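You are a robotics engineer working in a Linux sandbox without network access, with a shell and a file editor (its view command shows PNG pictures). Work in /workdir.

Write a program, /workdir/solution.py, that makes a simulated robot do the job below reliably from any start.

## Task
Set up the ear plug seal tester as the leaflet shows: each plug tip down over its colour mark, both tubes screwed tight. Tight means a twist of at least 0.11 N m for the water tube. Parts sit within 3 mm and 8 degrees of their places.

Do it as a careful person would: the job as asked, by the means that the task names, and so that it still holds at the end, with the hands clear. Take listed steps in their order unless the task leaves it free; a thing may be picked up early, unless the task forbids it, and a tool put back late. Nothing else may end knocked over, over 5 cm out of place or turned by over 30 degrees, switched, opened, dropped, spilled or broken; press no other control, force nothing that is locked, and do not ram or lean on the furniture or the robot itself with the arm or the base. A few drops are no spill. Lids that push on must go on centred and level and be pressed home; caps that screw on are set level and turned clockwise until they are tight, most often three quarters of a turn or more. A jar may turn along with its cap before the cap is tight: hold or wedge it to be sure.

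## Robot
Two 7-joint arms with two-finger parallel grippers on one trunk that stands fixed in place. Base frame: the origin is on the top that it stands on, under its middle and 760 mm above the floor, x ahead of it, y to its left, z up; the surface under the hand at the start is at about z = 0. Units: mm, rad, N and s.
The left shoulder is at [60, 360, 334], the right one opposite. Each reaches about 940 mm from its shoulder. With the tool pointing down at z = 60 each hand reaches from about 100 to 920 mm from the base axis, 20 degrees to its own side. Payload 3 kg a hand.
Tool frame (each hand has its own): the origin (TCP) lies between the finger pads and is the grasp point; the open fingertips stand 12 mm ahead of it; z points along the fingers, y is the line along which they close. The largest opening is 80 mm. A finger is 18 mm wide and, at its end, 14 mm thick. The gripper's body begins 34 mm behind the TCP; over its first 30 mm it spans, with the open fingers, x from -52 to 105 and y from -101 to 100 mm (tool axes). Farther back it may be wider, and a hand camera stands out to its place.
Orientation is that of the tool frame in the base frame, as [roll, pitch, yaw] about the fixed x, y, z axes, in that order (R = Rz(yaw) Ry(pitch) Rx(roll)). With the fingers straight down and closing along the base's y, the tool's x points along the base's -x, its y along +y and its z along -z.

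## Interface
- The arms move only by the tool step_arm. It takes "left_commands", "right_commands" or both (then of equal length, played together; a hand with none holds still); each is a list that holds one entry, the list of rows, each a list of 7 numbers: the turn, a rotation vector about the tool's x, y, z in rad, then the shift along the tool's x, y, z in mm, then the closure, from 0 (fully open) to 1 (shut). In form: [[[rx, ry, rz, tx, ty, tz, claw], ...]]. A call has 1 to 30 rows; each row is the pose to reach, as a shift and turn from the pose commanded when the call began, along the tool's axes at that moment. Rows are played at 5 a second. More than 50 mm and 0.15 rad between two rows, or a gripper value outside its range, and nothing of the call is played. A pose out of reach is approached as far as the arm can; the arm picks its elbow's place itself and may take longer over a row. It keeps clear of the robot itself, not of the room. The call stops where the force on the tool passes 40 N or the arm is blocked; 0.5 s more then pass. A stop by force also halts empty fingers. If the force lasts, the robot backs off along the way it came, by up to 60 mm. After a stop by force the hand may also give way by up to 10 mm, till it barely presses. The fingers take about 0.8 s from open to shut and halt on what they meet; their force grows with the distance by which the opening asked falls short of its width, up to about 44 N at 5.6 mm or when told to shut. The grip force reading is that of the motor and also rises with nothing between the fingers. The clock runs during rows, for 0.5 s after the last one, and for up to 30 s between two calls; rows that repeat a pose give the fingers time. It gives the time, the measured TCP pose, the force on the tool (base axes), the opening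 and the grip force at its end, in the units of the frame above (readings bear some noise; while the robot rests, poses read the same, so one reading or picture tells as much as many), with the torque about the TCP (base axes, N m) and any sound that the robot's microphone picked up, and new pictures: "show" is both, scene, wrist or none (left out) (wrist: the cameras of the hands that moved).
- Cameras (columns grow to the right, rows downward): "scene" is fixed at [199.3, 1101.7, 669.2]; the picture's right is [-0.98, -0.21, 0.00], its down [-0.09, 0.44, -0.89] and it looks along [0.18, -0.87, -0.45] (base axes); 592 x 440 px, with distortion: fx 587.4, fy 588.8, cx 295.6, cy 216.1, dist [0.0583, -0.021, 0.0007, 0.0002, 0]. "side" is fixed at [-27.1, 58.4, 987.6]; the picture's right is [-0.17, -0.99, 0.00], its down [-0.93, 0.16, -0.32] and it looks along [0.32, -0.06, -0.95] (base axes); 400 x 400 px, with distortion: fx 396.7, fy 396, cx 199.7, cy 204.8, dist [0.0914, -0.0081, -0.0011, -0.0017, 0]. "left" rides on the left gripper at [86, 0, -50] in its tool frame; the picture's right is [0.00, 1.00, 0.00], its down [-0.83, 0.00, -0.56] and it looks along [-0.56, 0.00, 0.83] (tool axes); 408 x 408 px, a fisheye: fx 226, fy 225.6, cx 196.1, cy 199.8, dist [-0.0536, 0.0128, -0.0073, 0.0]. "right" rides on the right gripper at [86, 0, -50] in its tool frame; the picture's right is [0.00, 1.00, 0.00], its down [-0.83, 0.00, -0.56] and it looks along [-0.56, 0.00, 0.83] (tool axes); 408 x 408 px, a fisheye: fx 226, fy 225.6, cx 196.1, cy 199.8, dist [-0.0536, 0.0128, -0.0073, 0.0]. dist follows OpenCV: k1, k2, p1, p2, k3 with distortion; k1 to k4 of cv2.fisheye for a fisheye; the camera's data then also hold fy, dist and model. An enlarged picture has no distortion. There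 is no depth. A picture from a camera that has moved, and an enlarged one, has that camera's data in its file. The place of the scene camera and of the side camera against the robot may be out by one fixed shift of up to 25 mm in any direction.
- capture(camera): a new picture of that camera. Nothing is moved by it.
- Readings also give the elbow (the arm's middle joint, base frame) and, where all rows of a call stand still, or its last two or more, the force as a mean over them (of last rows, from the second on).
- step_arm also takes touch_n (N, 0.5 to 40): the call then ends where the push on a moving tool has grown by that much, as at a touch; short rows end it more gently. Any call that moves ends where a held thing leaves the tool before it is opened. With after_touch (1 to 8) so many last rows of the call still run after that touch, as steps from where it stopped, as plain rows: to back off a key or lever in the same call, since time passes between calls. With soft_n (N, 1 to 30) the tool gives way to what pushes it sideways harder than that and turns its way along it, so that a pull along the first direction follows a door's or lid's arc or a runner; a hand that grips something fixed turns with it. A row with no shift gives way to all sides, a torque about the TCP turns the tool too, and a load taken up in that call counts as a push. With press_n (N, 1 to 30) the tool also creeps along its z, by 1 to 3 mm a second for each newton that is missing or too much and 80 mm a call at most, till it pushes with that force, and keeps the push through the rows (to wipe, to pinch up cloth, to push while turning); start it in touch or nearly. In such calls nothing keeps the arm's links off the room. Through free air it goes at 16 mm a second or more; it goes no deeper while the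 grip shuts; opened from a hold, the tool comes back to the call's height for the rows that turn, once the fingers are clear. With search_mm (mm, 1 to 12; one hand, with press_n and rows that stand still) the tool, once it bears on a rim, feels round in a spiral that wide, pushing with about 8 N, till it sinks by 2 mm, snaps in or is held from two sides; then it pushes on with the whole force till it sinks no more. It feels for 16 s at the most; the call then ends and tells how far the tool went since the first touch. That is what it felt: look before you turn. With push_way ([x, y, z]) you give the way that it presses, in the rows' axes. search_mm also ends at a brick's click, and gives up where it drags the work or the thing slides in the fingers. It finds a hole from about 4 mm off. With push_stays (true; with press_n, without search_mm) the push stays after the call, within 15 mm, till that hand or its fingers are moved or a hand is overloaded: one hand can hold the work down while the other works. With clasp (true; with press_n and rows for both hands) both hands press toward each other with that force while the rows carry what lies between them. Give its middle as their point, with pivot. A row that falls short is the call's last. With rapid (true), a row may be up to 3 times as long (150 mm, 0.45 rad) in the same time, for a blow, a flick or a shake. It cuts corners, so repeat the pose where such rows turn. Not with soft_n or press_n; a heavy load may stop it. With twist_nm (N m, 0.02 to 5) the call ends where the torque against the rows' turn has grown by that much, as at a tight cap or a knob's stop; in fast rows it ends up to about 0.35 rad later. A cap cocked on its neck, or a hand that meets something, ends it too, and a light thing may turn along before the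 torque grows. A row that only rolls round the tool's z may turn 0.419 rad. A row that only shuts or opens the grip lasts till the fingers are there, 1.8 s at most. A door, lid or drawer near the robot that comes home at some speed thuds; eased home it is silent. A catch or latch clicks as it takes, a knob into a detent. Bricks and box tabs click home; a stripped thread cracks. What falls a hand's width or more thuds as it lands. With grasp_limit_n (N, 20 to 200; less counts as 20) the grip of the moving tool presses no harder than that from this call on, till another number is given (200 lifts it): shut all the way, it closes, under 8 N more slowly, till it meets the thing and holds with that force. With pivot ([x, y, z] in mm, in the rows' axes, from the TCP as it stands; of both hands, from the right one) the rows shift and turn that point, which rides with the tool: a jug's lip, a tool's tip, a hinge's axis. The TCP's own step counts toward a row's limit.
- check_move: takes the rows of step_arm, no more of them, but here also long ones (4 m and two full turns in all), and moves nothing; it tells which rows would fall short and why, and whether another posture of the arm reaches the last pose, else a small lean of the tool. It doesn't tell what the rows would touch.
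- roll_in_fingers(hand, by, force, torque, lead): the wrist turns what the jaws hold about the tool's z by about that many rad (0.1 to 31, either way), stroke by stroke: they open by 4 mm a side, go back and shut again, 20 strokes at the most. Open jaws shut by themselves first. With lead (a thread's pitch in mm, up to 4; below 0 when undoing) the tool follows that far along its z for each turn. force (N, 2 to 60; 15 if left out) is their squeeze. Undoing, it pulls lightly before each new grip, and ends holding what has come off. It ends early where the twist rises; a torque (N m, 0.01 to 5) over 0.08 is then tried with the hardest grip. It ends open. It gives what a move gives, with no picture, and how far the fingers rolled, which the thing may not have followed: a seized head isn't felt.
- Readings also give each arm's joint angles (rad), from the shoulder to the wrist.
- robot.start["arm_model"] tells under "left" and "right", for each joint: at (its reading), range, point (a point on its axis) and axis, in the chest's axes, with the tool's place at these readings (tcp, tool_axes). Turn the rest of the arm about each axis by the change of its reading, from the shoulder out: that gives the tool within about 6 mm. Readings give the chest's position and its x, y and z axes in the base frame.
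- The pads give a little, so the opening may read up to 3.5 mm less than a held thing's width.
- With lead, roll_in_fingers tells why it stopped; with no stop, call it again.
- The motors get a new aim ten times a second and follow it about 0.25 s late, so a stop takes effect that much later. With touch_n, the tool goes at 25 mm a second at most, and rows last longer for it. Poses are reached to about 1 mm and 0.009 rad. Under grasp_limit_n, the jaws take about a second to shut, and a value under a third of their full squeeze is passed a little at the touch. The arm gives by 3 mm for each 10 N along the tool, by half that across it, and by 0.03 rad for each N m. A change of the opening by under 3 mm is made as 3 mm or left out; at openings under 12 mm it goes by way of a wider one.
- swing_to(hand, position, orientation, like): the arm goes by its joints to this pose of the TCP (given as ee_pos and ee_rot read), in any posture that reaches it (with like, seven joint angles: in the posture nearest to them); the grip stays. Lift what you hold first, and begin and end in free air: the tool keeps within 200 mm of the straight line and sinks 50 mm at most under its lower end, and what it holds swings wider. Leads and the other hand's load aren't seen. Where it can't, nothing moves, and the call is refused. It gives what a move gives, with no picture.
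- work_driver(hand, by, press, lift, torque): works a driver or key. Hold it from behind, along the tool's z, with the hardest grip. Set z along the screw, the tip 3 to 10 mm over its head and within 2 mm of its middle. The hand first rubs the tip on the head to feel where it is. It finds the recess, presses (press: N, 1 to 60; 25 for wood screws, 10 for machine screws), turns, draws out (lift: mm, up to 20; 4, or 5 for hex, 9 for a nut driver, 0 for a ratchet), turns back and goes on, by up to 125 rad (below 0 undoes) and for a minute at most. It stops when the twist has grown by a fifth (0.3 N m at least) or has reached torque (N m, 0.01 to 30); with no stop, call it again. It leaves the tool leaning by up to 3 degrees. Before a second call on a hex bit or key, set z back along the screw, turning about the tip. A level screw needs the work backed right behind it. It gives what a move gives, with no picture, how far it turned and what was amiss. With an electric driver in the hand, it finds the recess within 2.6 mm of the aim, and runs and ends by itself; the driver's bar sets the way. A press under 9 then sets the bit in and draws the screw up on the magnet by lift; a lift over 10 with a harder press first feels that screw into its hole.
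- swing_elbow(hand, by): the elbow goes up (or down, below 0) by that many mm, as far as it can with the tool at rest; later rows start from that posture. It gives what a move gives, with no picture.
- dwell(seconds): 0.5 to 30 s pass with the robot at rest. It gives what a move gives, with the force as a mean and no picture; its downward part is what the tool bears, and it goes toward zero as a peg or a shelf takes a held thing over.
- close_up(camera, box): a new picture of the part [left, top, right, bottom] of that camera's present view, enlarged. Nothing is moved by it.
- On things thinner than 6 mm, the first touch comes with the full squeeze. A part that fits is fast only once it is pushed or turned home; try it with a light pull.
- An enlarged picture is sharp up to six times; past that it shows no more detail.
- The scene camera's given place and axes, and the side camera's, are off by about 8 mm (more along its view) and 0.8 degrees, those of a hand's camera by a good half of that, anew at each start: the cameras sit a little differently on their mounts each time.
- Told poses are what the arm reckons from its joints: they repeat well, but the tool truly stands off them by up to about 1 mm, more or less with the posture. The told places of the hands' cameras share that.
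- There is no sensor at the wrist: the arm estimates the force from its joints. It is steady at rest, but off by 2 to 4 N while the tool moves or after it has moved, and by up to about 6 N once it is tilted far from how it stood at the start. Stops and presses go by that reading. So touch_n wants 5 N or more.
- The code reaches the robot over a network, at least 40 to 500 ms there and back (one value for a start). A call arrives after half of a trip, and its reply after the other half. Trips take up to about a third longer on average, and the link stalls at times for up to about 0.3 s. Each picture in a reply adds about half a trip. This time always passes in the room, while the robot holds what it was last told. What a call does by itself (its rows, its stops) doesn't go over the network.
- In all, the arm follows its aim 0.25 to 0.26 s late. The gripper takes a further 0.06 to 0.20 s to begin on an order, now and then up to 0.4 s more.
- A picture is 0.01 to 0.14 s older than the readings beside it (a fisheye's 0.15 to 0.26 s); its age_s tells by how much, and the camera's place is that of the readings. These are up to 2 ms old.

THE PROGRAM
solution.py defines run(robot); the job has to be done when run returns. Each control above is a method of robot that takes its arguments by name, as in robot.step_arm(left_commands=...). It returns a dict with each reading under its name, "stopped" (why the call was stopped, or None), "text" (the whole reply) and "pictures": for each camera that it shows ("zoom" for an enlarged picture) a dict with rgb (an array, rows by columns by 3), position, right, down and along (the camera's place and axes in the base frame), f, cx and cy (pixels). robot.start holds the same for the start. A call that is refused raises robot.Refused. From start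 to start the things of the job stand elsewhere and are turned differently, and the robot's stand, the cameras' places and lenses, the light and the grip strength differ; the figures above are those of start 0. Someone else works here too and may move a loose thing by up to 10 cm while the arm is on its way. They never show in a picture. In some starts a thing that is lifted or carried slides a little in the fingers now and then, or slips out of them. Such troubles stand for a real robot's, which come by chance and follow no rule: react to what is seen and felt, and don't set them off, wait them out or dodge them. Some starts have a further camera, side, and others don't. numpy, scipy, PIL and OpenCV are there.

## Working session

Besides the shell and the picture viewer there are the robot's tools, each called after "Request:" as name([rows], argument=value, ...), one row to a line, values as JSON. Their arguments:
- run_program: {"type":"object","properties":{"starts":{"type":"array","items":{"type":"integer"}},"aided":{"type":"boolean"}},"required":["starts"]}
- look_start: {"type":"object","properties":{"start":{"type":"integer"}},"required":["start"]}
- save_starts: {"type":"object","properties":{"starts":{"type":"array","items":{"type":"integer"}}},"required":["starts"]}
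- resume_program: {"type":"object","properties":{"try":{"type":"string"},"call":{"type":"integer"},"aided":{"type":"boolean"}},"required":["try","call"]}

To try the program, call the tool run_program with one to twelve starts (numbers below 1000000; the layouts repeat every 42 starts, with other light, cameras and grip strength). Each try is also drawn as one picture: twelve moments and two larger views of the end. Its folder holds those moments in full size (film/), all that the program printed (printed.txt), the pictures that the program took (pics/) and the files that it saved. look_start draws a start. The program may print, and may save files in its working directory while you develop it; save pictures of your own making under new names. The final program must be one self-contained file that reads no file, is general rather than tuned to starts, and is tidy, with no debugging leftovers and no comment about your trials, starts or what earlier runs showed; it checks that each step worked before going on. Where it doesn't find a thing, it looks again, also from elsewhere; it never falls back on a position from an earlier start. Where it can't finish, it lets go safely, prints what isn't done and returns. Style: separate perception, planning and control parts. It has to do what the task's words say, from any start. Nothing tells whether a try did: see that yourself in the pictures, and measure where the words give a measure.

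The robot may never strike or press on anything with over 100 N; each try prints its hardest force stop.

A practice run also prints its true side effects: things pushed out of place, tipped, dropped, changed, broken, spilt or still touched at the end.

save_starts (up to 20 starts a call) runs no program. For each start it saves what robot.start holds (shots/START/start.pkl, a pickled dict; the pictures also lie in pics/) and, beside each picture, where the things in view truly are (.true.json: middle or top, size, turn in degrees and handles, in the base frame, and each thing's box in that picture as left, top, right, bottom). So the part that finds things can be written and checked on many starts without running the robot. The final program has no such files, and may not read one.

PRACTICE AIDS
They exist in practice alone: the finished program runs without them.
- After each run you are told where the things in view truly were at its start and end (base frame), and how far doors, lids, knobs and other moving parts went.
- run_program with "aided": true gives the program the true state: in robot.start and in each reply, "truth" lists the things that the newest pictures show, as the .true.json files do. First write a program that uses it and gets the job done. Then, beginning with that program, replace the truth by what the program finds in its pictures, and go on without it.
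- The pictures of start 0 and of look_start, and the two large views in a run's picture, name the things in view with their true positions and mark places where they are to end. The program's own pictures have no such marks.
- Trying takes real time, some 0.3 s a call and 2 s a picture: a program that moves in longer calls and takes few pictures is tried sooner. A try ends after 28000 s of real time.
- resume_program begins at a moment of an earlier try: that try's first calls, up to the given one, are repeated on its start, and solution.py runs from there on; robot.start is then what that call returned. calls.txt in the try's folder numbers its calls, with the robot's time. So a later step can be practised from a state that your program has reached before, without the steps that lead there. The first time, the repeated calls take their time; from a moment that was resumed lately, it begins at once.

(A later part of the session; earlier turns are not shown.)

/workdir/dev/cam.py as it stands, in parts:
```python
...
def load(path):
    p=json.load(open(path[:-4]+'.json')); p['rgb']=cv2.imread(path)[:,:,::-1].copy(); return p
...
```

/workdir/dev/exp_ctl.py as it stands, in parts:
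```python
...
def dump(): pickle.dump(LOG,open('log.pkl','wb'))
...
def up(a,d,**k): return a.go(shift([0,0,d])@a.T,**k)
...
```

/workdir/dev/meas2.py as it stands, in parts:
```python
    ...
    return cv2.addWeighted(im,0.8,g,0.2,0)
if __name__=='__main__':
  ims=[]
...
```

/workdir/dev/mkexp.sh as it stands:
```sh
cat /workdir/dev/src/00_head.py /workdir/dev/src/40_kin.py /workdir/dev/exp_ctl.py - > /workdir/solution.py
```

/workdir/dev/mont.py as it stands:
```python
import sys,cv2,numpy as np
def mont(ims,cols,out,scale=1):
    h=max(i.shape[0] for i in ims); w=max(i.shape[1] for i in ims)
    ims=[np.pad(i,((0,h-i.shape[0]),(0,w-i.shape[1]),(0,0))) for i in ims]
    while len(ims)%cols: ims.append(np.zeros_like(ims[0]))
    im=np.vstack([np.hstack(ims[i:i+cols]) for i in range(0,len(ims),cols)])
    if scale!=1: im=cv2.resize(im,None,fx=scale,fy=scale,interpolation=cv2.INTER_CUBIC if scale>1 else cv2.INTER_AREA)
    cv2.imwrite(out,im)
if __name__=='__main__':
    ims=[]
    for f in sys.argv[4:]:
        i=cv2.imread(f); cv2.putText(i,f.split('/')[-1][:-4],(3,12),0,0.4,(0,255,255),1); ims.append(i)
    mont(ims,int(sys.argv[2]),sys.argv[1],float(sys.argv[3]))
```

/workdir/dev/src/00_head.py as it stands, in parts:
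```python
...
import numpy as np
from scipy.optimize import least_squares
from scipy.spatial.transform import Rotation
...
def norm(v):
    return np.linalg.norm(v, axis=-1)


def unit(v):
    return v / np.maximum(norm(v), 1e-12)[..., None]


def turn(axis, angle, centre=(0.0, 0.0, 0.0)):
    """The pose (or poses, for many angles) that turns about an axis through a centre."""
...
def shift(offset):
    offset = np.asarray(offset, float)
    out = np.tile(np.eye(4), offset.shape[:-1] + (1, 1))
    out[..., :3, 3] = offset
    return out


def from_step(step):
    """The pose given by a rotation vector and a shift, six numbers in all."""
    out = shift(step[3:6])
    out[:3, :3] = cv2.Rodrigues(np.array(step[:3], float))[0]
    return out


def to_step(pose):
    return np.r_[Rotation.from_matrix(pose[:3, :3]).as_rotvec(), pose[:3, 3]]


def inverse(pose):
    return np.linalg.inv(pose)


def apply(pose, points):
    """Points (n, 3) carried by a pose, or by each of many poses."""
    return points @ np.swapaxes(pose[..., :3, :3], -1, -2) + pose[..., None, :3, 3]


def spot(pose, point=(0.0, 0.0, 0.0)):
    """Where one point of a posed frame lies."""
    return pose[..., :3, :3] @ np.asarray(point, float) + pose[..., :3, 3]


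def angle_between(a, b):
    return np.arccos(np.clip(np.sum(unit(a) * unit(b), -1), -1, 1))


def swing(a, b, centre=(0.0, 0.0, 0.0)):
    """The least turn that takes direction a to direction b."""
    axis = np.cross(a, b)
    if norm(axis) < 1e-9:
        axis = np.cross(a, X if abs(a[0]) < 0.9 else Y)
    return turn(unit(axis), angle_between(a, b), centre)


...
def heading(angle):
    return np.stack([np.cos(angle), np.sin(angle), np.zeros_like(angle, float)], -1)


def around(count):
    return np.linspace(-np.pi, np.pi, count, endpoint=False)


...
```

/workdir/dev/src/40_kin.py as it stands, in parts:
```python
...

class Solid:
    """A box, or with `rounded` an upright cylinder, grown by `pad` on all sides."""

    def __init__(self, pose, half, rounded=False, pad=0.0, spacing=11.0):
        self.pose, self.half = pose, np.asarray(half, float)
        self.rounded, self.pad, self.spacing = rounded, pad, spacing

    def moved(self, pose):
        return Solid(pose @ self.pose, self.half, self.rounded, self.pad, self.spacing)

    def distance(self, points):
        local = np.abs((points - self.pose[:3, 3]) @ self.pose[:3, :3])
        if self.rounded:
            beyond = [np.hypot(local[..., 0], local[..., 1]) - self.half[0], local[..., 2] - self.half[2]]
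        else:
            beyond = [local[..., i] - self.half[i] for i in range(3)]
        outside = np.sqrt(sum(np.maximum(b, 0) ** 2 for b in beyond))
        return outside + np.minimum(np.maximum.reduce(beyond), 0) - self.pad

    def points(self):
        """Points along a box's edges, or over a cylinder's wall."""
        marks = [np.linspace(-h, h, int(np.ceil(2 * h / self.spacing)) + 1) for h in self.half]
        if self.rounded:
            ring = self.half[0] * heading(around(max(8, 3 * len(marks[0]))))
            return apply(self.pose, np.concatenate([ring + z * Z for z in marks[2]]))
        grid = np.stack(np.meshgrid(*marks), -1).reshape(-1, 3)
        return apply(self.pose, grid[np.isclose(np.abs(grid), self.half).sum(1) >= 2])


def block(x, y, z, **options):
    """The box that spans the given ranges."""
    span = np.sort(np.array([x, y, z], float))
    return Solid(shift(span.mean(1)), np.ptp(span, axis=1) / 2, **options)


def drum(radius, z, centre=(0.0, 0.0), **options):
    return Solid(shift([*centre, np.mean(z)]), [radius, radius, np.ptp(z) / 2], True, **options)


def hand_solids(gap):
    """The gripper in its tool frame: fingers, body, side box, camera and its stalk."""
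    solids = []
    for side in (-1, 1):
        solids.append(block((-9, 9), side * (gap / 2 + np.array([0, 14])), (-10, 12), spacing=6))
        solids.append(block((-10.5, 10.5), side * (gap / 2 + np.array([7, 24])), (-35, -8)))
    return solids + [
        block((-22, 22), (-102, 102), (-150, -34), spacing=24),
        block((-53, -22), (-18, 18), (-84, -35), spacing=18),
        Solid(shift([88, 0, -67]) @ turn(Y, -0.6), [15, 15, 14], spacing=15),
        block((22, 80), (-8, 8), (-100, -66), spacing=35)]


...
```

View /workdir/tmp/a.png

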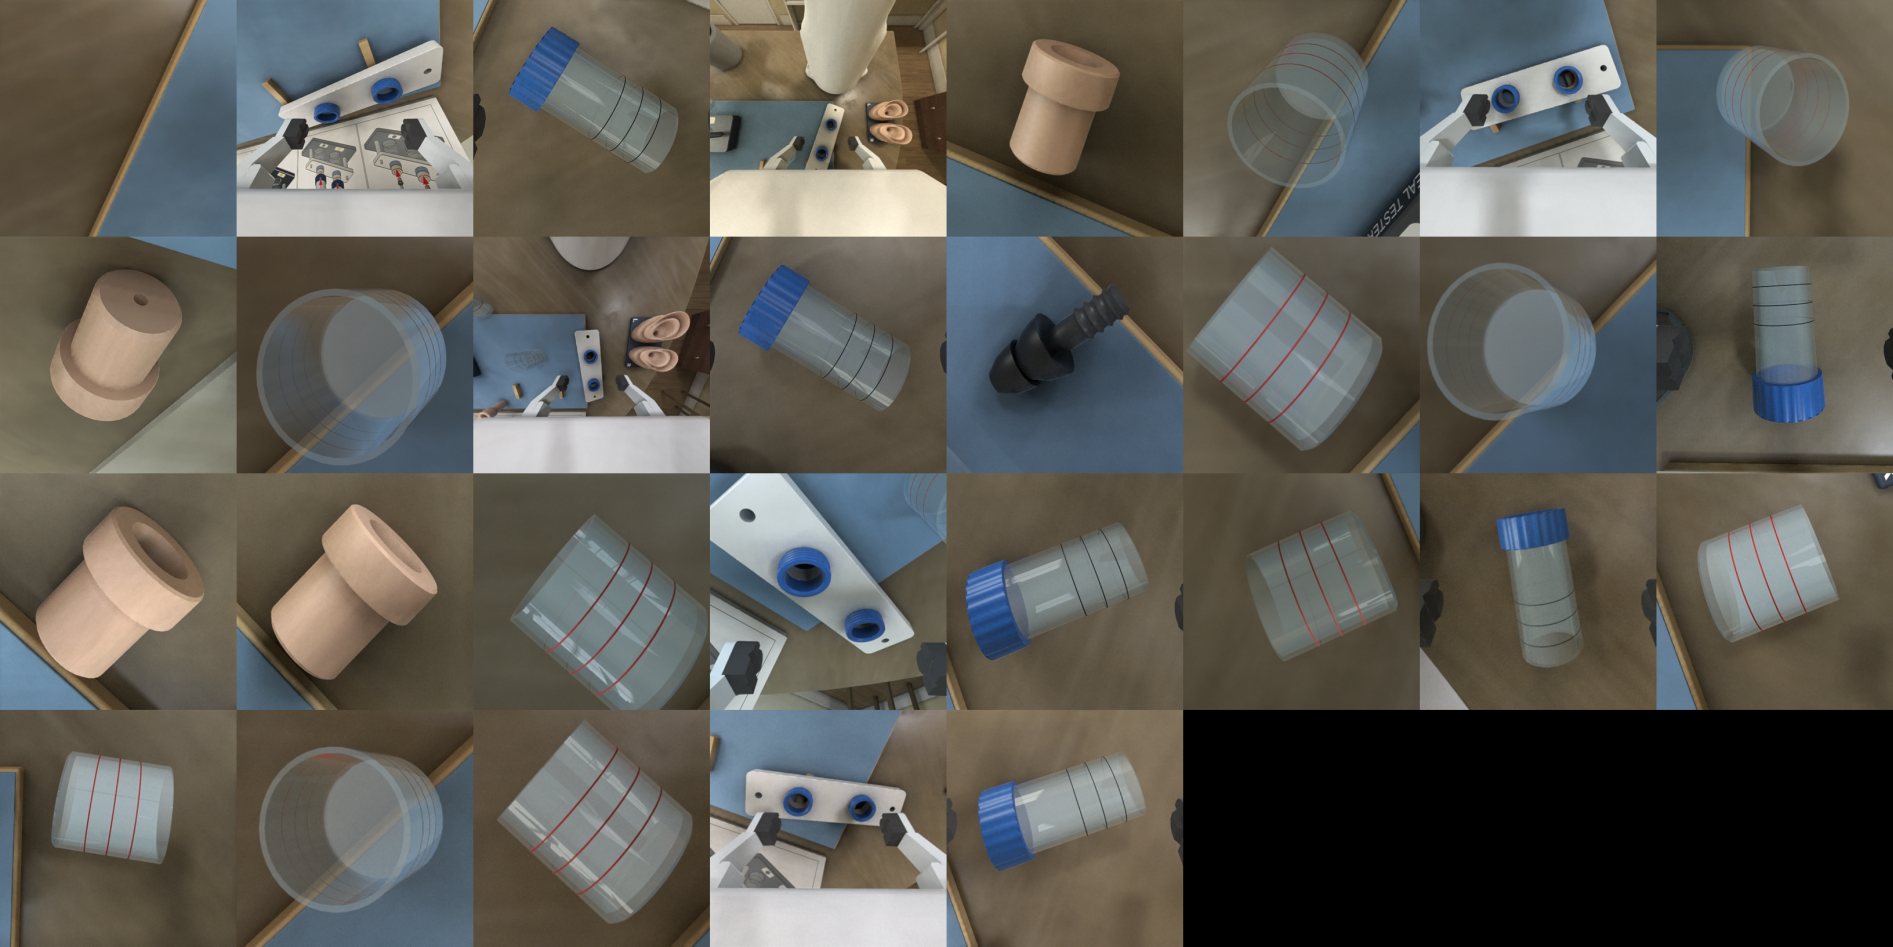

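```bash
cd /workdir/dev; mkdir -p old; cp src/* old/; python3 - <<'E'
import re
k=open('src/40_kin.py').read()
a=k.index('class Solid:'); b=k.index('def hand_solids')
solid=k[a:b]
k=k[:a]+k[b:]
open('src/40_kin.py','w').write(k)
solid=solid.replace('''    def distance(self, points):
        local = np.abs((points - self.pose[:3, 3]) @ self.pose[:3, :3])
''','''    def local(self, points):
        return (points - self.pose[:3, 3]) @ self.pose[:3, :3]

    def distance(self, points):
        local = np.abs(self.local(points))
''').replace('''    def points(self):''','''    def cuts(self, eye, points):
        """Whether the solid stands in the line of sight from the eye to each point."""
        start = self.local(points)
        way = self.local(eye) - start + 1e-9
        enter, leave = 0.0, 1.0
        for i in range(2 * self.rounded, 3):
            middle, spread = -start[..., i] / way[..., i], self.half[i] / np.abs(way[..., i])
            enter, leave = np.maximum(enter, middle - spread), np.minimum(leave, middle + spread)
        if self.rounded:
            (x, y, _), (dx, dy, _) = np.moveaxis(start, -1, 0), np.moveaxis(way, -1, 0)
            run = dx * dx + dy * dy
            middle = -(x * dx + y * dy) / run
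            spread = np.sqrt(np.maximum(middle ** 2 - (x * x + y * y - self.half[0] ** 2) / run, 0))
            enter, leave = np.maximum(enter, middle - spread), np.minimum(leave, middle + spread)
        return enter < leave

    def points(self):''')
open('src/05_solid.py','w').write('\n\n'+solid.rstrip()+'\n')
E
rm src/10_curves.py
cat > src/10_shapes.py <<'E'


# ======================================================================================
# The parts of the tester
# ======================================================================================

def circle(radius, z, centre=(0.0, 0.0), count=32, near_side=False):
    """Edge samples of a level circle: point, tangent, and the side that it has to be seen from."""
    out = heading(around(count))
    return np.stack([np.array([*centre, z]) + radius * out, np.cross(Z, out), near_side * out], 1)


def oblong(half, corner, z, spacing, centre=(0.0, 0.0)):
    """Edge samples of the straight sides of a level rectangle with rounded corners."""
    samples = []
    for out, run, (offset, length) in ((X, Y, half), (-X, Y, half), (Y, X, half[::-1]), (-Y, X, half[::-1])):
        for way in np.linspace(corner - length, length - corner, 1 + int(2 * (length - corner) / spacing)):
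            samples.append([np.array([*centre, z]) + offset * out + way * run, run, 0 * out])
    return np.array(samples)


def wall(low, high, count, centre=(0.0, 0.0)):
    """Samples of the two outlines of a cone between two (z, radius) pairs: centre, radius, slope, side."""
    slope = (high[1] - low[1]) / (high[0] - low[0])
    levels = np.linspace(low, high, 2 * count + 1)[1::2]
    return np.array([[*centre, z, radius, slope, side] for z, radius in levels for side in (-1, 1)])


def dots(radius, z, centre=(0.0, 0.0), count=8):
    return circle(radius, z, centre, count)[:, 0]


class Shape:
    """A kind of part as the cameras see it. Its frame's origin is under its middle and z points up."""

    def __init__(self, name, rims, walls, opaque, colours, solids, grain):
        self.name, self.rims, self.walls = name, np.concatenate(rims), np.concatenate(walls)
        self.opaque, self.solids, self.grain = opaque, solids, grain
        self.colours = {colour: np.concatenate(points) for colour, points in colours.items()}
        self.surface = np.concatenate([solid.points() for solid in solids])
        self.height = self.surface[:, 2].max()
        self.middle = self.height / 2 * Z
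        self.radius = norm(self.surface[:, :2]).max()
        self.is_round = all(solid.rounded for solid in solids)

    def edges(self, eye):
        """Points and tangents of the edges, and how plainly each shows from the eye (or from many eyes)."""
        eye = eye[..., None, :]
        centre, (radius, slope, side) = self.walls[:, :3], self.walls[:, 3:].T
        x, y, z = np.moveaxis(eye - centre, -1, 0)
        cosine = (radius + slope * z) / (np.hypot(x, y) + 1e-9)
        out = heading(np.arctan2(y, x) + side * np.arccos(np.clip(cosine, -1, 1)))
        rim, run, facing = (self.rims[:, i] + 0 * eye for i in range(3))
        points = np.concatenate([rim, centre + radius[:, None] * out], -2)
        tangents = np.concatenate([run, Z + slope[:, None] * out], -2)
        seen = np.concatenate([np.sum(facing * (eye - rim), -1) >= 0, np.abs(cosine) < 1], -1)
        for solid in self.opaque:
            seen &= ~solid.cuts(eye, points)
        return points, tangents, seen * np.sin(angle_between(tangents, eye - points))


SEATS = [(0.0, 34.0), (0.0, -34.0)]
POSTS = [(0.0, 74.0), (0.0, -74.0)]
MARKS = [(-34.0, 34.0), (-34.0, -34.0)]
PLATE_TOP, RECESS_FLOOR, SHOULDER, PIN_TOP = 13.0, 9.0, 58.0, 76.0

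STAND = Shape(
    "stand",
    rims=[oblong((45, 95), 9, PLATE_TOP - 1, 12, (-3, 0))]
    + [circle(6, PLATE_TOP, c, 16) for c in MARKS] + [oblong((8, 17), 3, PLATE_TOP, 4, c) for c in MARKS]
    + [circle(19.4, PLATE_TOP, c, 16) for c in SEATS] + [circle(6.5, SHOULDER - 0.5, c, 12) for c in POSTS],
    walls=[wall((20, 6.5), (56, 6.5), 4, c) for c in POSTS] + [wall((60, 3), (73, 3), 4, c) for c in POSTS],
    opaque=[drum(r, (0, z), c) for c in POSTS for r, z in ((6.3, SHOULDER - 1), (2.8, PIN_TOP - 1))],
    colours={"white": [dots(2, PLATE_TOP, (x, y + d), 4) for x, y in MARKS for d in (-11.5, 11.5)]},
    solids=[block((-48, 42), (-95, 95), (0, PLATE_TOP))]
    + [drum(r, (0, z), c) for c in POSTS for r, z in ((6.5, SHOULDER), (3, PIN_TOP))],
    grain=2.5)

DECK = Shape(
    "deck",
    rims=[oblong((24, 86), 8, z, 9) for z in (0.5, 9.5)]
    + [circle(r, 20, c, 20) for c in SEATS for r in (10.7, 14.6)] + [circle(3.6, 10, c, 12) for c in POSTS],
    walls=[wall((11, 15), (19, 15), 2, c) for c in SEATS],
    opaque=[block((-23.9, 23.9), (-85.9, 85.9), (0.6, 9.4))] + [drum(14.4, (9, 19.9), c) for c in SEATS],
    colours={"blue": [dots(12.7, 19, c) for c in SEATS],
             "white": [dots(12, 10, (0, y), 4) for y in (-68, 0, 68)]},
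    solids=[block((-24, 24), (-86, 86), (0, 10))] + [drum(15, (10, 20), c) for c in SEATS],
    grain=2.5)

CUP = Shape(
    "drip cup",
    rims=[circle(18, 0), circle(18, 40), circle(16.4, 40, count=16), circle(16.4, 2, count=16)]
    + [circle(18.1, z, count=24, near_side=True) for z in (10, 18, 26)],
    walls=[wall((0, 18), (40, 18), 12)],
    opaque=[], colours={}, solids=[drum(18, (0, 40))], grain=1.3)

TUBE = Shape(
    "water tube",
    rims=[circle(19.1, 0.3), circle(19.1, 15.7), circle(17, 74), circle(14.5, 74, count=16)]
    + [circle(17.1, z, count=16, near_side=True) for z in (44, 54, 64)],
    walls=[wall((0, 19.3), (16, 19.3), 5), wall((17, 17), (74, 17), 14)],
    opaque=[drum(19, (0.4, 15.6))],
    colours={"blue": [dots(17, z) for z in (4, 12)]},
    solids=[drum(19.3, (0, 16)), drum(17, (16, 74))], grain=1.8)

CANAL = Shape(
    "ear canal",
    rims=[circle(10, 0, count=24), circle(13, 20), circle(12.9, 29.5), circle(7.8, 30, count=20)],
    walls=[wall((0, 10), (20, 10), 8), wall((20, 13), (29.3, 13), 4)],
    opaque=[drum(9.9, (0.1, 21)), drum(12.8, (20.1, 29.4)), drum(12.2, (21, 29.9))],
    colours={"peach": [dots(7, 4), dots(8, 14), dots(10.5, 23), dots(10.5, 29)]},
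    solids=[drum(10, (0, 20), spacing=7), drum(13, (20, 30), spacing=7)], grain=1.2)


def plug_shape(colour, cones):
    """An ear plug, tip down: its sealing cones, each from a (z, radius) pair to another, and its stem."""
    return Shape(
        f"{colour} plug",
        rims=[circle(2.2, 0.3, count=12), circle(2.9, 29.7, count=16)]
        + [circle(r, z, count=int(4 * r)) for _, (z, r) in cones],
        walls=[wall(low, high, 3) for low, high in cones]
        + [wall((15, 2.7), (20, 2.7), 3), wall((20, 3.1), (29.3, 3.1), 6)],
        opaque=[drum(2.6, (2, 29.6))] + [drum(r - 0.15, (z, high[0] - 0.1)) for low, high in cones
                                         for z, r in np.linspace(low, high, 7)[1::2]],
        colours={colour: [dots(r, z, count=4) for r, z in ((1.5, 3), (3, 8), (4, 12), (1, 19), (1.5, 26))]},
        solids=[drum(r, z, spacing=5) for r, z in ((3.2, (0, 5)), (4.6, (5, 11)), (6.2, (11, 15)), (3.2, (15, 30)))],
        grain=0.7)


PLUGS = {"yellow": plug_shape("yellow", [((0.5, 2.5), (4.5, 4.2)), ((5.5, 3.4), (9.2, 5.2)), ((10, 4.2), (14, 6.2))]),
         "black": plug_shape("black", [((0.5, 2.5), (6.5, 4.8)), ((8, 3.8), (14, 6.2))])}
E
cat > src/20_edges.py <<'E'


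# ======================================================================================
# Perception
# ======================================================================================

MOUNT = shift([86.2, 0, -50.2]) @ turn(Y, -0.598) @ turn(Z, np.pi / 2)
DIRECTIONS = 12


def sample(image, uv):
    flat = uv.reshape(len(uv), -1, 2).astype(np.float32)
    return cv2.remap(image, flat, None, cv2.INTER_LINEAR).reshape(uv.shape[:-1] + image.shape[2:])


def ramp(values, zero, one):
    return np.clip((values - zero) / (one - zero), 0, 1)


def remembered(method):
    """Makes a picture's method work out each of its results only once."""
    def lookup(self, *arguments):
        key = (method.__name__, *arguments)
        if key not in self.memory:
            self.memory[key] = method(self, *arguments)
        return self.memory[key]
    return lookup


class Picture:
    """A picture without distortion, its camera's pose, and the solids that may hide things in it."""

    def __init__(self, rgb, pose, focal, centre, blinds=()):
        self.rgb, self.pose, self.focal = rgb, pose, focal
        self.centre, self.blinds = np.asarray(centre, float), list(blinds)
        self.size, self.eye, self.memory = np.array(rgb.shape[1::-1]), spot(pose), {}

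    def project(self, points):
        local = (points - self.eye) @ self.pose[:3, :3]
        return self.centre + self.focal * local[..., :2] / np.maximum(local[..., 2:], 1.0)

    def on_level(self, uv, height):
        """The points at a height that are seen at the given pixels."""
        ray = (np.asarray(uv, float) - self.centre) / self.focal @ self.pose[:3, :2].T + self.pose[:3, 2]
        return self.eye + ray * ((height - self.eye[2]) / np.minimum(ray[..., 2], -1e-3))[..., None]

    def scale(self, point):
        """Pixels to a millimetre at a point."""
        return self.focal / max((point - self.eye) @ self.pose[:3, 2], 20.0)

    def shows(self, points):
        uv = self.project(points)
        seen = ((uv > 2) & (uv < self.size - 3)).all(-1)
        for blind in self.blinds:
            seen &= ~blind.cuts(self.eye, points)
        return seen

    def normals(self, points, tangents):
        return unit(self.project(points + 0.05 * tangents) - self.project(points))[..., ::-1] * [1, -1]

    @remembered
    def slopes(self, blur):
        """Colour gradients along columns and rows, in units of the picture's grain."""
        smooth = cv2.GaussianBlur(np.sqrt(self.rgb.astype(np.float32) + 10), (0, 0), blur)
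        dx, dy = (cv2.Sobel(smooth, cv2.CV_32F, i, 1 - i, scale=blur / 8) for i in (1, 0))
        grain = np.percentile(np.hypot(norm(dx[::3, ::3]), norm(dy[::3, ::3])), 30) + 0.01
        return dx / grain, dy / grain

    @remembered
    def edge_maps(self, cell):
        """For each direction: how much more of an edge each cell holds than the cells round it."""
        dx, dy = self.slopes(max(0.8, cell / 4))
        xx, xy, yy = ((a * b).sum(-1) for a, b in ((dx, dx), (dx, dy), (dy, dy)))
        strength = np.maximum(np.sqrt(np.hypot(xx - yy, 2 * xy)) - 1.0, 0)
        strength, angle = strength / (strength + 2.5), np.arctan2(2 * xy, xx - yy)
        maps = []
        for direction in np.arange(DIRECTIONS, dtype=np.float32) * np.float32(2 * np.pi / DIRECTIONS):
            edge = cv2.dilate(strength * ramp(np.cos(angle - direction), 0.55, 0.92), np.ones((cell | 1,) * 2))
            edge = cv2.GaussianBlur(edge[::cell, ::cell], (0, 0), 0.6)
            maps.append(edge - cv2.blur(edge, (15, 15)))
        return np.array(maps)

    @remembered
    def colour(self, name):
        """How well each pixel has one of the parts' colours, from 0 to 1."""
        red, green, blue = np.moveaxis(np.log(cv2.GaussianBlur(self.rgb.astype(np.float32), (0, 0), 1.0) + 6), -1, 0)
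        return np.ones_like(red)

    def match(self, points, tangents, reach):
        """For points on a model's edges: the nearest strong image edges, their normals and weights."""
        uv, normal = self.project(points), self.normals(points, tangents)
        steps = np.arange(-np.ceil(reach) - 1, np.ceil(reach) + 1.1, 0.5)
        dx, dy = (sample(g, uv[:, None] + steps[:, None] * normal[:, None]) for g in self.slopes(1.0))
        nx, ny = normal.T[:, :, None, None]
        across, astray = norm(dx * nx + dy * ny), norm(dy * nx - dx * ny)
        strength = np.maximum(across - 1.5 * astray - 0.7, 0)[:, 1:-1]
        before, here, after = across[:, :-2], across[:, 1:-1], across[:, 2:]
        merit = np.log1p(strength) * (here >= before) * (here > after) * np.exp(-0.7 * (steps[1:-1] / reach) ** 2)
        best = np.arange(len(uv)), merit.argmax(1)
        peak = 0.25 * (after - before)[best] / np.maximum((2 * here - before - after)[best], 1e-6)
        weight = (strength / (strength + 2.0))[best] * (merit[best] > 0)
        return uv + (steps[1:-1][best[1]] + np.clip(peak, -0.5, 0.5))[:, None] * normal, normal, weight


class Match:
    """A posed shape's edges, each paired with an edge of a picture that lies within reach (mm)."""

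    def __init__(self, shape, pose, picture, reach):
        points, tangents, plain = shape.edges(spot(inverse(pose), picture.eye))
        seen = (plain > 0.2) & picture.shows(apply(pose, points))
        self.picture, self.points, self.plain = picture, points[seen], plain[seen]
        self.share = self.plain.sum() / plain.sum()
        self.reach = max(1.5, reach * picture.scale(spot(pose, shape.middle)))
        self.targets, self.normals, self.weights = np.zeros((0, 2)), np.zeros((0, 2)), np.zeros(0)
        if seen.any():
            self.targets, self.normals, strength = picture.match(
                apply(pose, self.points), tangents[seen] @ pose[:3, :3].T, self.reach)
            self.weights = strength * self.plain

    def errors(self, pose):
        return np.sum((self.picture.project(apply(pose, self.points)) - self.targets) * self.normals, 1)

    def trust(self, errors):
        return self.weights / (1 + (errors / (0.7 * self.reach)) ** 2) ** 2


def refine(matches, poses_of, values, doubt):
    """Gauss-Newton steps on the values that give each match's pose; doubt is how far from 0 each may be."""
    def errors(values):
        return [match.errors(pose) for match, pose in zip(matches, poses_of(values))]

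    base = np.concatenate(errors(values))
    jacobian = np.stack([(np.concatenate(errors(values + d)) - base) / 1e-4 for d in 1e-4 * np.eye(len(values))], 1)
    prior = 4 / np.square(doubt)
    for _ in range(3):
        residuals = errors(values)
        trust = np.concatenate([match.trust(r) for match, r in zip(matches, residuals)])
        values = values - np.linalg.solve(jacobian.T @ (jacobian * trust[:, None]) + np.diag(prior),
                                          jacobian.T @ (trust * np.concatenate(residuals)) + prior * values)
    return values


LOOSE = np.array([0.3, 0.3, 0.3, 10, 10, 6])
LEVEL = np.array([0.004, 0.004, 0.3, 10, 10, 0.4])


def fit(shape, pose, pictures, doubt=LOOSE, axes=np.eye(4)):
    """Moves a pose till the shape's edges lie on the pictures'; doubt is for turns and shifts in the axes."""
    frame = shift(spot(pose, shape.middle) - spot(axes)) @ axes
    rest, values = inverse(frame) @ pose, np.zeros(6)

    def poses_of(values):
        return [frame @ from_step(values) @ rest] * len(pictures)

    for reach in np.geomspace(1.6 * shape.grain, 0.45, 5):
        matches = [Match(shape, pose, picture, reach) for picture in pictures]
        values = refine(matches, poses_of, values, doubt)
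        pose = poses_of(values)[0]
    return pose


def rating(shape, pose, picture):
    """How well a picture bears out a pose, from 0 to 1, by the edges and the colours that it should show."""
    match = Match(shape, pose, picture, 0.7)
    score = match.trust(match.errors(pose)).sum() / max(match.plain.sum(), 12.0)
    for colour, points in shape.colours.items():
        points = apply(pose, points)
        points = points[picture.shows(points)]
        if len(points):
            score *= ramp(sample(picture.colour(colour), picture.project(points)).mean(), 0.2, 0.8)
    return score


def slide(shape, poses, picture, reach):
    """Slides each pose level by up to reach (mm) to where it suits the picture; returns poses and scores."""
    middles = spot(poses, shape.middle)
    scale = picture.scale(middles[0])
    cell = max(1, round(shape.grain * scale))
    span = int(np.ceil(reach * scale / cell))
    points, tangents, weights = shape.edges(spot(inverse(poses), picture.eye))
    points = apply(poses, points)
    normals = picture.normals(points, tangents @ np.swapaxes(poses[:, :3, :3], 1, 2))
    layers = np.round(np.arctan2(normals[..., 1], normals[..., 0]) * DIRECTIONS / np.pi).astype(int) % DIRECTIONS
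    weights, maps = weights / weights.sum(1, keepdims=True), picture.edge_maps(cell)
    for colour, spots in shape.colours.items():
        points = np.concatenate([points, apply(poses, spots)], 1)
        layers = np.pad(layers, ((0, 0), (0, len(spots))), constant_values=len(maps))
        weights = np.pad(weights, ((0, 0), (0, len(spots))), constant_values=0.3 / len(spots))
        maps = np.concatenate([maps, picture.colour(colour)[None, ::cell, ::cell]])
    width = 2 * span + 1
    windows = sliding_window_view(np.pad(maps, ((0, 0), (width, width), (width, width))), (width, width), (1, 2))
    corners = np.round(picture.project(points) / cell).astype(int) + span + 1
    corners = np.clip(corners, 0, np.array(windows.shape[2:0:-1]) - 1)
    totals = np.array([weight[weight > 0] @ windows[layer[weight > 0], *corner[weight > 0].T[::-1]].reshape(-1, width ** 2)
                       for weight, layer, corner in zip(weights.astype(np.float32), layers, corners)])
    offsets = cell * (np.stack(np.divmod(totals.argmax(1), width)[::-1], 1) - span)
    return shift(picture.on_level(picture.project(middles) + offsets, middles[:, 2]) - middles) @ poses, totals.max(1)


def resting_poses(shape):
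    """The ways in which a shape may stand, lean or lie on a level at z = 0, with its middle over the origin."""
    if shape.is_round:
        rings = ((0, 1), (12, 6), (24, 12), (38, 16), (58, 22), (72, 28), (84, 32), (94, 32), (108, 28), (160, 8), (180, 1))
        poses = np.concatenate([turn(Z, around(count)) @ turn(Y, np.radians(tilt)) for tilt, count in rings])
    elif shape is DECK:
        poses = np.concatenate([turn(Z, around(48) / 2) @ lean for lean in
                                (np.eye(4), *turn(Y, [-0.25, 0.25]), *turn(X, [-0.12, 0.12]))])
    else:
        poses = turn(Z, around(96))
    lowest = apply(poses, shape.surface)[..., 2].min(1)
    return shift(-np.c_[spot(poses, shape.middle)[:, :2], lowest]) @ poses


@dataclass(eq=False)
class Part:
    shape: Shape
    pose: np.ndarray
    score: float = 1.0

    @property
    def middle(self):
        return spot(self.pose, self.shape.middle)

    @property
    def axis(self):
        return self.pose[:3, 2]

    def surface(self):
        return apply(self.pose, self.shape.surface)

    def solids(self):
        return [solid.moved(self.pose) for solid in self.shape.solids]

    def blinds(self):
        return [solid.moved(self.pose) for solid in self.shape.opaque]


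def best_fit(shape, poses, scores, picture, count, **options):
    """Fits the few most promising poses and returns the part that the picture bears out best."""
    fitted = [fit(shape, poses[i], [picture], **options) for i in np.argsort(-scores)[:count]]
    return max((Part(shape, pose, rating(shape, pose, picture)) for pose in fitted), key=lambda part: part.score)


def calibrate(sightings, board_level):
    """The correction to a hand camera's mount, and the stand's pose, from pictures and the stand in each."""
    guess = levelled(sightings[0][1], board_level)
    pictures = [picture for picture, _ in sightings]

    def poses_of(values):
        back, stand = inverse(from_step(values[:6])), guess @ from_step(values[6:])
        return [picture.pose @ back @ inverse(picture.pose) @ stand for picture in pictures]

    def mismatch(values):
        errors = [picture.project(apply(pose, STAND.rims[::4, 0])) - picture.project(apply(seen, STAND.rims[::4, 0]))
                  for (picture, seen), pose in zip(sightings, poses_of(values))]
        return np.r_[np.ravel(errors), values / doubt]

    doubt = np.array([0.02, 0.02, 0.02, 8, 8, 8, 0.001, 0.001, 0.2, 30, 30, 0.3])
    values = least_squares(mismatch, np.zeros(12), x_scale=doubt, loss="soft_l1").x
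    for reach in (2.0, 1.2, 0.8):
        matches = [Match(STAND, pose, picture, reach) for picture, pose in zip(pictures, poses_of(values))]
        values = refine(matches, poses_of, values, doubt)
    return from_step(values[:6]), levelled(guess @ from_step(values[6:]), board_level)


def levelled(pose, height):
    """A pose set upright, with its origin at a height."""
    return shift((height - pose[2, 3]) * Z) @ swing(pose[:3, 2], Z, spot(pose)) @ pose
E
sed -i 's/^from scipy.optimize/from numpy.lib.stride_tricks import sliding_window_view\nfrom scipy.optimize/' src/00_head.py
cat > lib.py <<'E'
import glob,pickle,os,time,sys
for _f in sorted(glob.glob('/workdir/dev/src/*.py')): exec(compile(open(_f).read(),_f,'exec'))
np.set_printoptions(precision=2,suppress=True,linewidth=170)
cv2.setNumThreads(1)
from mont import mont
def draw(pic,items,k=1,txt=''):
    im=cv2.resize(np.ascontiguousarray(pic.rgb[:,:,::-1]),None,fx=k,fy=k,interpolation=cv2.INTER_CUBIC)
    for n,p in enumerate(items):
        m=Match(p.shape,p.pose,pic,0.7); tr=m.trust(m.errors(p.pose))/np.maximum(m.plain,1e-3)
        for u,t in zip((pic.project(apply(p.pose,m.points))+0.5)*k-0.5,tr): cv2.circle(im,(int(u[0]*16),int(u[1]*16)),16,(0,255,0) if t>0.3 else (0,0,255),-1,cv2.LINE_AA,4)
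    for i,t in enumerate(txt.split('\n')): cv2.putText(im,t,(3,16+18*i),0,0.6,(0,255,255),1,cv2.LINE_AA)
    return im
def mk(e,mount=MOUNT):
    p=e['pic']; return Picture(p['rgb'],e['tool']@mount,p['f'],(p['cx'],p['cy']),[s.moved(e['tool']) for s in hand_solids(e['gap'])])
def tilt(p): return np.degrees(angle_between(p.axis,Z))
E
cat > t_cal.py <<'E'
from lib import *
out={}; ims=[]
for f in sorted(glob.glob('../runs/01[12]_*/log.pkl')):
    L=pickle.load(open(f,'rb'))
    for h in ('left','right'):
        t0=time.time(); S=[]; sc=[]
        for e in L:
            if e['hand']==h and e['tag']=='stand':
                pic=mk(e)
                if not S: P,s=slide(STAND,shift([280,20,9])@resting_poses(STAND),pic,70)
                else: P,s=slide(STAND,S[0][1][None],pic,15)
                p=best_fit(STAND,P,s,pic,2); S.append((pic,p.pose)); sc.append(p.score)
        C,T=calibrate(S,9.); out[f,h]=MOUNT@C,T
        r=[rating(STAND,T,mk(e,MOUNT@C)) for e in L if e['hand']==h and e['tag']=='stand']
        x=to_step(C); print(f[8:19],h[0],np.array(sc),np.array(r),x[:3]*1000,x[3:],spot(T),'%.2f'%np.degrees(to_step(T)[2]),'%.1fs'%(time.time()-t0))
    if len(ims)<8: ims+=[draw(mk(e,MOUNT@C),[Part(STAND,T)]) for e in L if e['hand']==h and e['tag']=='stand']
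pickle.dump(out,open('../tmp/cal.pkl','wb')); mont(ims,4,'../tmp/a.png')
E
python3 --version; python3 t_cal.py
```

```text
Python 3.13.15
011_start0/ l [0.61 0.61 0.7  0.71] [0.6  0.6  0.67 0.68] [-6.26 -7.33  9.35] [-2.58 -4.96  3.04] [296.63   0.27   9.  ] 0.05 0.4s
011_start0/ r [0.57 0.53 0.58 0.61] [0. 0. 0. 0.] [ 0.62 -3.24 -1.93] [ 0.05 -3.35 -6.3 ] [297.22   0.61   9.  ] 0.02 0.4s
011_start2/ l [0.63 0.62 0.72 0.74] [0. 0. 0. 0.] [-1.89  0.62  5.56] [-3.9   2.56 -5.93] [247.11   0.42   9.  ] -0.05 0.3s
011_start2/ r [0.65 0.62 0.68 0.73] [0. 0. 0. 0.] [ 0.49  5.99 -5.71] [ 1.2   1.04 -5.29] [246.71   0.45   9.  ] 0.17 0.4s
011_start33 l [0.59 0.6  0.69 0.74] [0.58 0.58 0.68 0.72] [-5.58 -4.63 -1.53] [ 1.33 -1.    6.06] [296.89   0.14   9.  ] 0.05 0.4s
011_start33 r [0.69 0.66 0.72 0.77] [0.68 0.65 0.68 0.75] [3.09 4.03 0.98] [-3.31 -1.83  9.17] [297.12  -0.03   9.  ] -0.19 0.4s
011_start9/ l [0.67 0.67 0.77 0.8 ] [0.68 0.65 0.75 0.78] [-2.35  5.91 -6.92] [0.96 3.3  7.08] [296.96  -0.16   9.  ] -0.09 0.4s
011_start9/ r [0.63 0.64 0.67 0.72] [0. 0. 0. 0.] [-3.83  6.42 -1.32] [-0.27  2.56 -1.24] [297.3   -0.28   9.  ] -0.06 0.3s
012_start42 l [0.68 0.66 0.76 0.78] [0.67 0.63 0.68 0.76] [-11.59  -0.01   2.41] [-0.04  0.92 -0.56] [296.74  -0.72   9.  ] -0.17 0.4s
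012_start42 r [0.71 0.69 0.76 0.78] [0.68 0.64 0.71 0.76] [-3.96  5.38 -2.58] [-1.75  1.06  3.18] [297.17   0.13   9.  ] -0.04 0.4s
012_start44 l [0.62 0.62 0.67 0.7 ] [0. 0. 0. 0.] [ 6.46  3.4  -3.25] [ 3.74  0.06 -1.1 ] [247.04   0.08   9.  ] 0.10 0.3s
012_start44 r [0.64 0.63 0.66 0.69] [0.63 0.58 0.61 0.67] [ 4.64 -1.47 11.7 ] [2.8  1.67 1.41] [247.08  -0.07   9.  ] 0.09 0.4s
012_start50 l [0.63 0.66 0.72 0.76] [0.62 0.62 0.7  0.71] [-0.37  0.86 -1.57] [-0.7   3.43  2.83] [296.99   0.74   9.  ] 0.18 0.3s
012_start50 r [0.69 0.7  0.75 0.78] [0.64 0.6  0.59 0.72] [3.41 0.9  4.31] [ 1.07  4.46 15.43] [296.9    0.74   9.  ] 0.05 0.4s
012_start51 l [0.66 0.68 0.73 0.77] [0.65 0.64 0.69 0.74] [-6.49 -0.36  5.42] [-0.74 -2.46  7.29] [297.02  -0.21   9.  ] -0.16 0.4s
012_start51 r [0.69 0.67 0.72 0.78] [0.69 0.64 0.67 0.76] [ 5.09 -0.12 -4.76] [1.31 3.33 3.68] [297.51  -0.55   9.  ] -0.04 0.4s
012_start53 l [0.58 0.6  0.66 0.68] [0. 0. 0. 0.] [ 3.12 -4.47  0.7 ] [ 5.08  0.56 -4.68] [297.05  49.95   9.  ] -0.07 0.3s
012_start53 r [0.65 0.65 0.71 0.76] [0. 0. 0. 0.] [  3.44 -12.15  -7.55] [-3.1   1.07 -2.2 ] [296.63  50.21   9.  ] 0.08 0.3s
012_start71 l [0.57 0.56 0.63 0.66] [0.55 0.55 0.61 0.64] [ 0.06 -3.85  1.71] [-0.02  0.01  1.81] [297.08  -0.24   9.  ] -0.00 0.4s
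012_start71 r [0.71 0.66 0.73 0.77] [0. 0. 0. 0.] [ 9.43  5.95 -2.85] [ 0.63 -0.6  -1.64] [297.02   0.07   9.  ] 0.08 0.3s
012_start75 l [0.61 0.62 0.69 0.71] [0.6  0.59 0.68 0.68] [ 2.54  3.74 -7.79] [-5.84 -8.35 -2.31] [297.08   0.26   9.  ] 0.06 0.5s
012_start75 r [0.69 0.68 0.7  0.74] [0.67 0.6  0.54 0.7 ] [ 2.69 -1.61 -1.  ] [ 3.13 -1.43  5.59] [296.51   0.06   9.  ] -0.02 0.4s
012_start78 l [0.62 0.62 0.7  0.71] [0.61 0.58 0.62 0.69] [-2.52  9.46 -1.91] [-7.79  0.1   3.46] [297.23  -0.43   9.  ] 0.01 0.4s
012_start78 r [0.6  0.56 0.6  0.61] [0.57 0.53 0.58 0.6 ] [-1.34 -1.27  1.11] [-0.64 -4.22  1.25] [296.99   0.02   9.  ] 0.12 0.4s
012_start79 l [0.68 0.69 0.77 0.79] [0.67 0.65 0.71 0.77] [-5.85 -2.36 -3.02] [ 3.19  2.02 -0.76] [297.05  -0.02   9.  ] -0.07 0.4s
012_start79 r [0.64 0.67 0.69 0.74] [0.61 0.6  0.64 0.71] [-0.24 -6.14  1.75] [ 2.45 -1.43  3.88] [296.67   0.25   9.  ] -0.08 0.4s
012_start82 l [0.6  0.62 0.68 0.7 ] [0. 0. 0. 0.] [-2.5  -1.23 -5.66] [-0.09  0.06 -1.49] [297.33   0.19   9.  ] 0.03 0.4s
012_start82 r [0.69 0.66 0.71 0.73] [0. 0. 0. 0.] [-2.96 -0.84 -3.19] [ 0.73  1.55 -3.93] [297.02  -0.06   9.  ] 0.01 0.4s
```

```bash
cd /workdir/dev; sed -i "s/for s in hand_solids(e\['gap'\])\]/for s in hand_solids(e['gap'])[:5]]/" lib.py
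cat > dims.py <<'E'
from lib import *
def fitdims(make,d,items,its=4,reach=(1.0,0.7,0.5,0.4),freepose=1e-3):
    # items: list of [pose, [pictures]]
    d=dict(d); K=list(d)
    for r in reach:
        sh=make(**d); A=np.eye(len(K))*1.0; b=np.zeros(len(K)); var=[make(**{**d,k:d[k]+1e-3}) for k in K]; tot=0;n=0
        for it in items:
            pose,pics=it; J=[];E=[];W=[]
            for pic in pics:
                eye=spot(inverse(pose),pic.eye); P,Tn,pl=sh.edges(eye); seen=(pl>0.2)&pic.shows(apply(pose,P))
                m=Match(sh,pose,pic,r); e=m.errors(pose); cols=[(m.errors(pose@from_step(s))-e)/1e-4 for s in 1e-4*np.eye(6)]
                for v in var: m.points=v.edges(eye)[0][seen]; cols.append((m.errors(pose)-e)/1e-3)
                J.append(np.stack(cols,1));E.append(e);W.append(m.trust(e)); tot+=W[-1].sum(); n+=m.plain.sum()
            J=np.concatenate(J);E=np.concatenate(E);W=np.concatenate(W)
            H=J.T@(J*W[:,None]); g=J.T@(W*E); Hi=np.linalg.inv(H[:6,:6]+np.diag([100,100,1e4 if sh.is_round else 100,.1,.1,.1]))
            A+=H[6:,6:]-H[6:,:6]@Hi@H[:6,6:]; b+=g[6:]-H[6:,:6]@Hi@g[:6]; it.append((Hi@g[:6],Hi@H[:6,6:]))
        x=-np.linalg.solve(A,b)
        for k,v in zip(K,x): d[k]+=v
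        for it in items: a,B=it.pop(); it[0]=it[0]@from_step(-a-B@x)
        print(r,'%.3f'%(tot/n),{k:round(float(v),2) for k,v in d.items()})
    return d
def ob(half,corner,z,n,centre=(0,0)):
    s=[]
    for out,run,(o,l),m in ((X,Y,half,n[0]),(-X,Y,half,n[0]),(Y,X,half[::-1],n[1]),(-Y,X,half[::-1],n[1])):
        for w in np.linspace(corner-l,l-corner,m): s.append([np.array([*centre,z])+o*out+w*run,run,0*out])
    return np.array(s)
CAL=pickle.load(open('../tmp/cal.pkl','rb'))
if __name__=='__main__':
    def stand(hx,hy,pz,cx,mx,my,dr,lw,ll,rr,rz,sr,sz,pr,qr,tr,tz):
        M=[(mx,my),(mx,-my)]
        return Shape('s',[ob((hx,hy),9,pz,(15,7),(cx,0))]+[circle(dr,13,c,16) for c in M]+[ob((lw,ll),3,13,(7,3),c) for c in M]+[circle(rr,rz,c,24) for c in SEATS]+[circle(sr,sz,c,16) for c in POSTS]+[circle(tr,tz,c,12) for c in POSTS],
          [wall((20,pr),(56,pr),4,c) for c in POSTS]+[wall((60,qr),(73,qr),4,c) for c in POSTS],STAND.opaque,{},STAND.solids,2.5)
    items=[]
    for (f,h),(M,T) in CAL.items():
        for e in [e for e in pickle.load(open(f,'rb')) if e['hand']==h and e['tag']=='stand'][2:]:
            pic=mk(e,M); items.append([fit(STAND,T,[pic]),[pic]])
    d=fitdims(stand,dict(hx=45,hy=95,pz=12,cx=-3,mx=-34,my=34,dr=6,lw=8,ll=17,rr=19.4,rz=13,sr=6.5,sz=57.5,pr=6.5,qr=3,tr=2.2,tz=76),items)
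    sh=stand(**d); mont([draw(p[0],[Part(sh,T)],2.2) for T,p in items[20:22]],2,'../tmp/a.png')
E
python3 dims.py
```

```text
1.0 0.691 {'hx': 45.24, 'hy': 95.12, 'pz': 11.61, 'cx': -2.93, 'mx': -34.04, 'my': 34.02, 'dr': 5.86, 'lw': 8.18, 'll': 17.16, 'rr': 19.56, 'rz': 11.72, 'sr': 6.53, 'sz': 57.02, 'pr': 6.36, 'qr': 2.96, 'tr': 2.13, 'tz': 76.22}
0.7 0.726 {'hx': 45.27, 'hy': 95.13, 'pz': 11.56, 'cx': -2.92, 'mx': -34.05, 'my': 34.02, 'dr': 5.85, 'lw': 8.19, 'll': 17.15, 'rr': 19.6, 'rz': 11.4, 'sr': 6.53, 'sz': 56.89, 'pr': 6.33, 'qr': 2.96, 'tr': 2.02, 'tz': 76.42}
0.5 0.732 {'hx': 45.27, 'hy': 95.12, 'pz': 11.56, 'cx': -2.91, 'mx': -34.05, 'my': 34.02, 'dr': 5.85, 'lw': 8.19, 'll': 17.15, 'rr': 19.61, 'rz': 11.31, 'sr': 6.54, 'sz': 56.86, 'pr': 6.32, 'qr': 2.96, 'tr': 1.94, 'tz': 76.5}
0.4 0.734 {'hx': 45.27, 'hy': 95.12, 'pz': 11.57, 'cx': -2.92, 'mx': -34.05, 'my': 34.02, 'dr': 5.85, 'lw': 8.19, 'll': 17.15, 'rr': 19.61, 'rz': 11.29, 'sr': 6.54, 'sz': 56.84, 'pr': 6.32, 'qr': 2.96, 'tr': 1.89, 'tz': 76.5}
```

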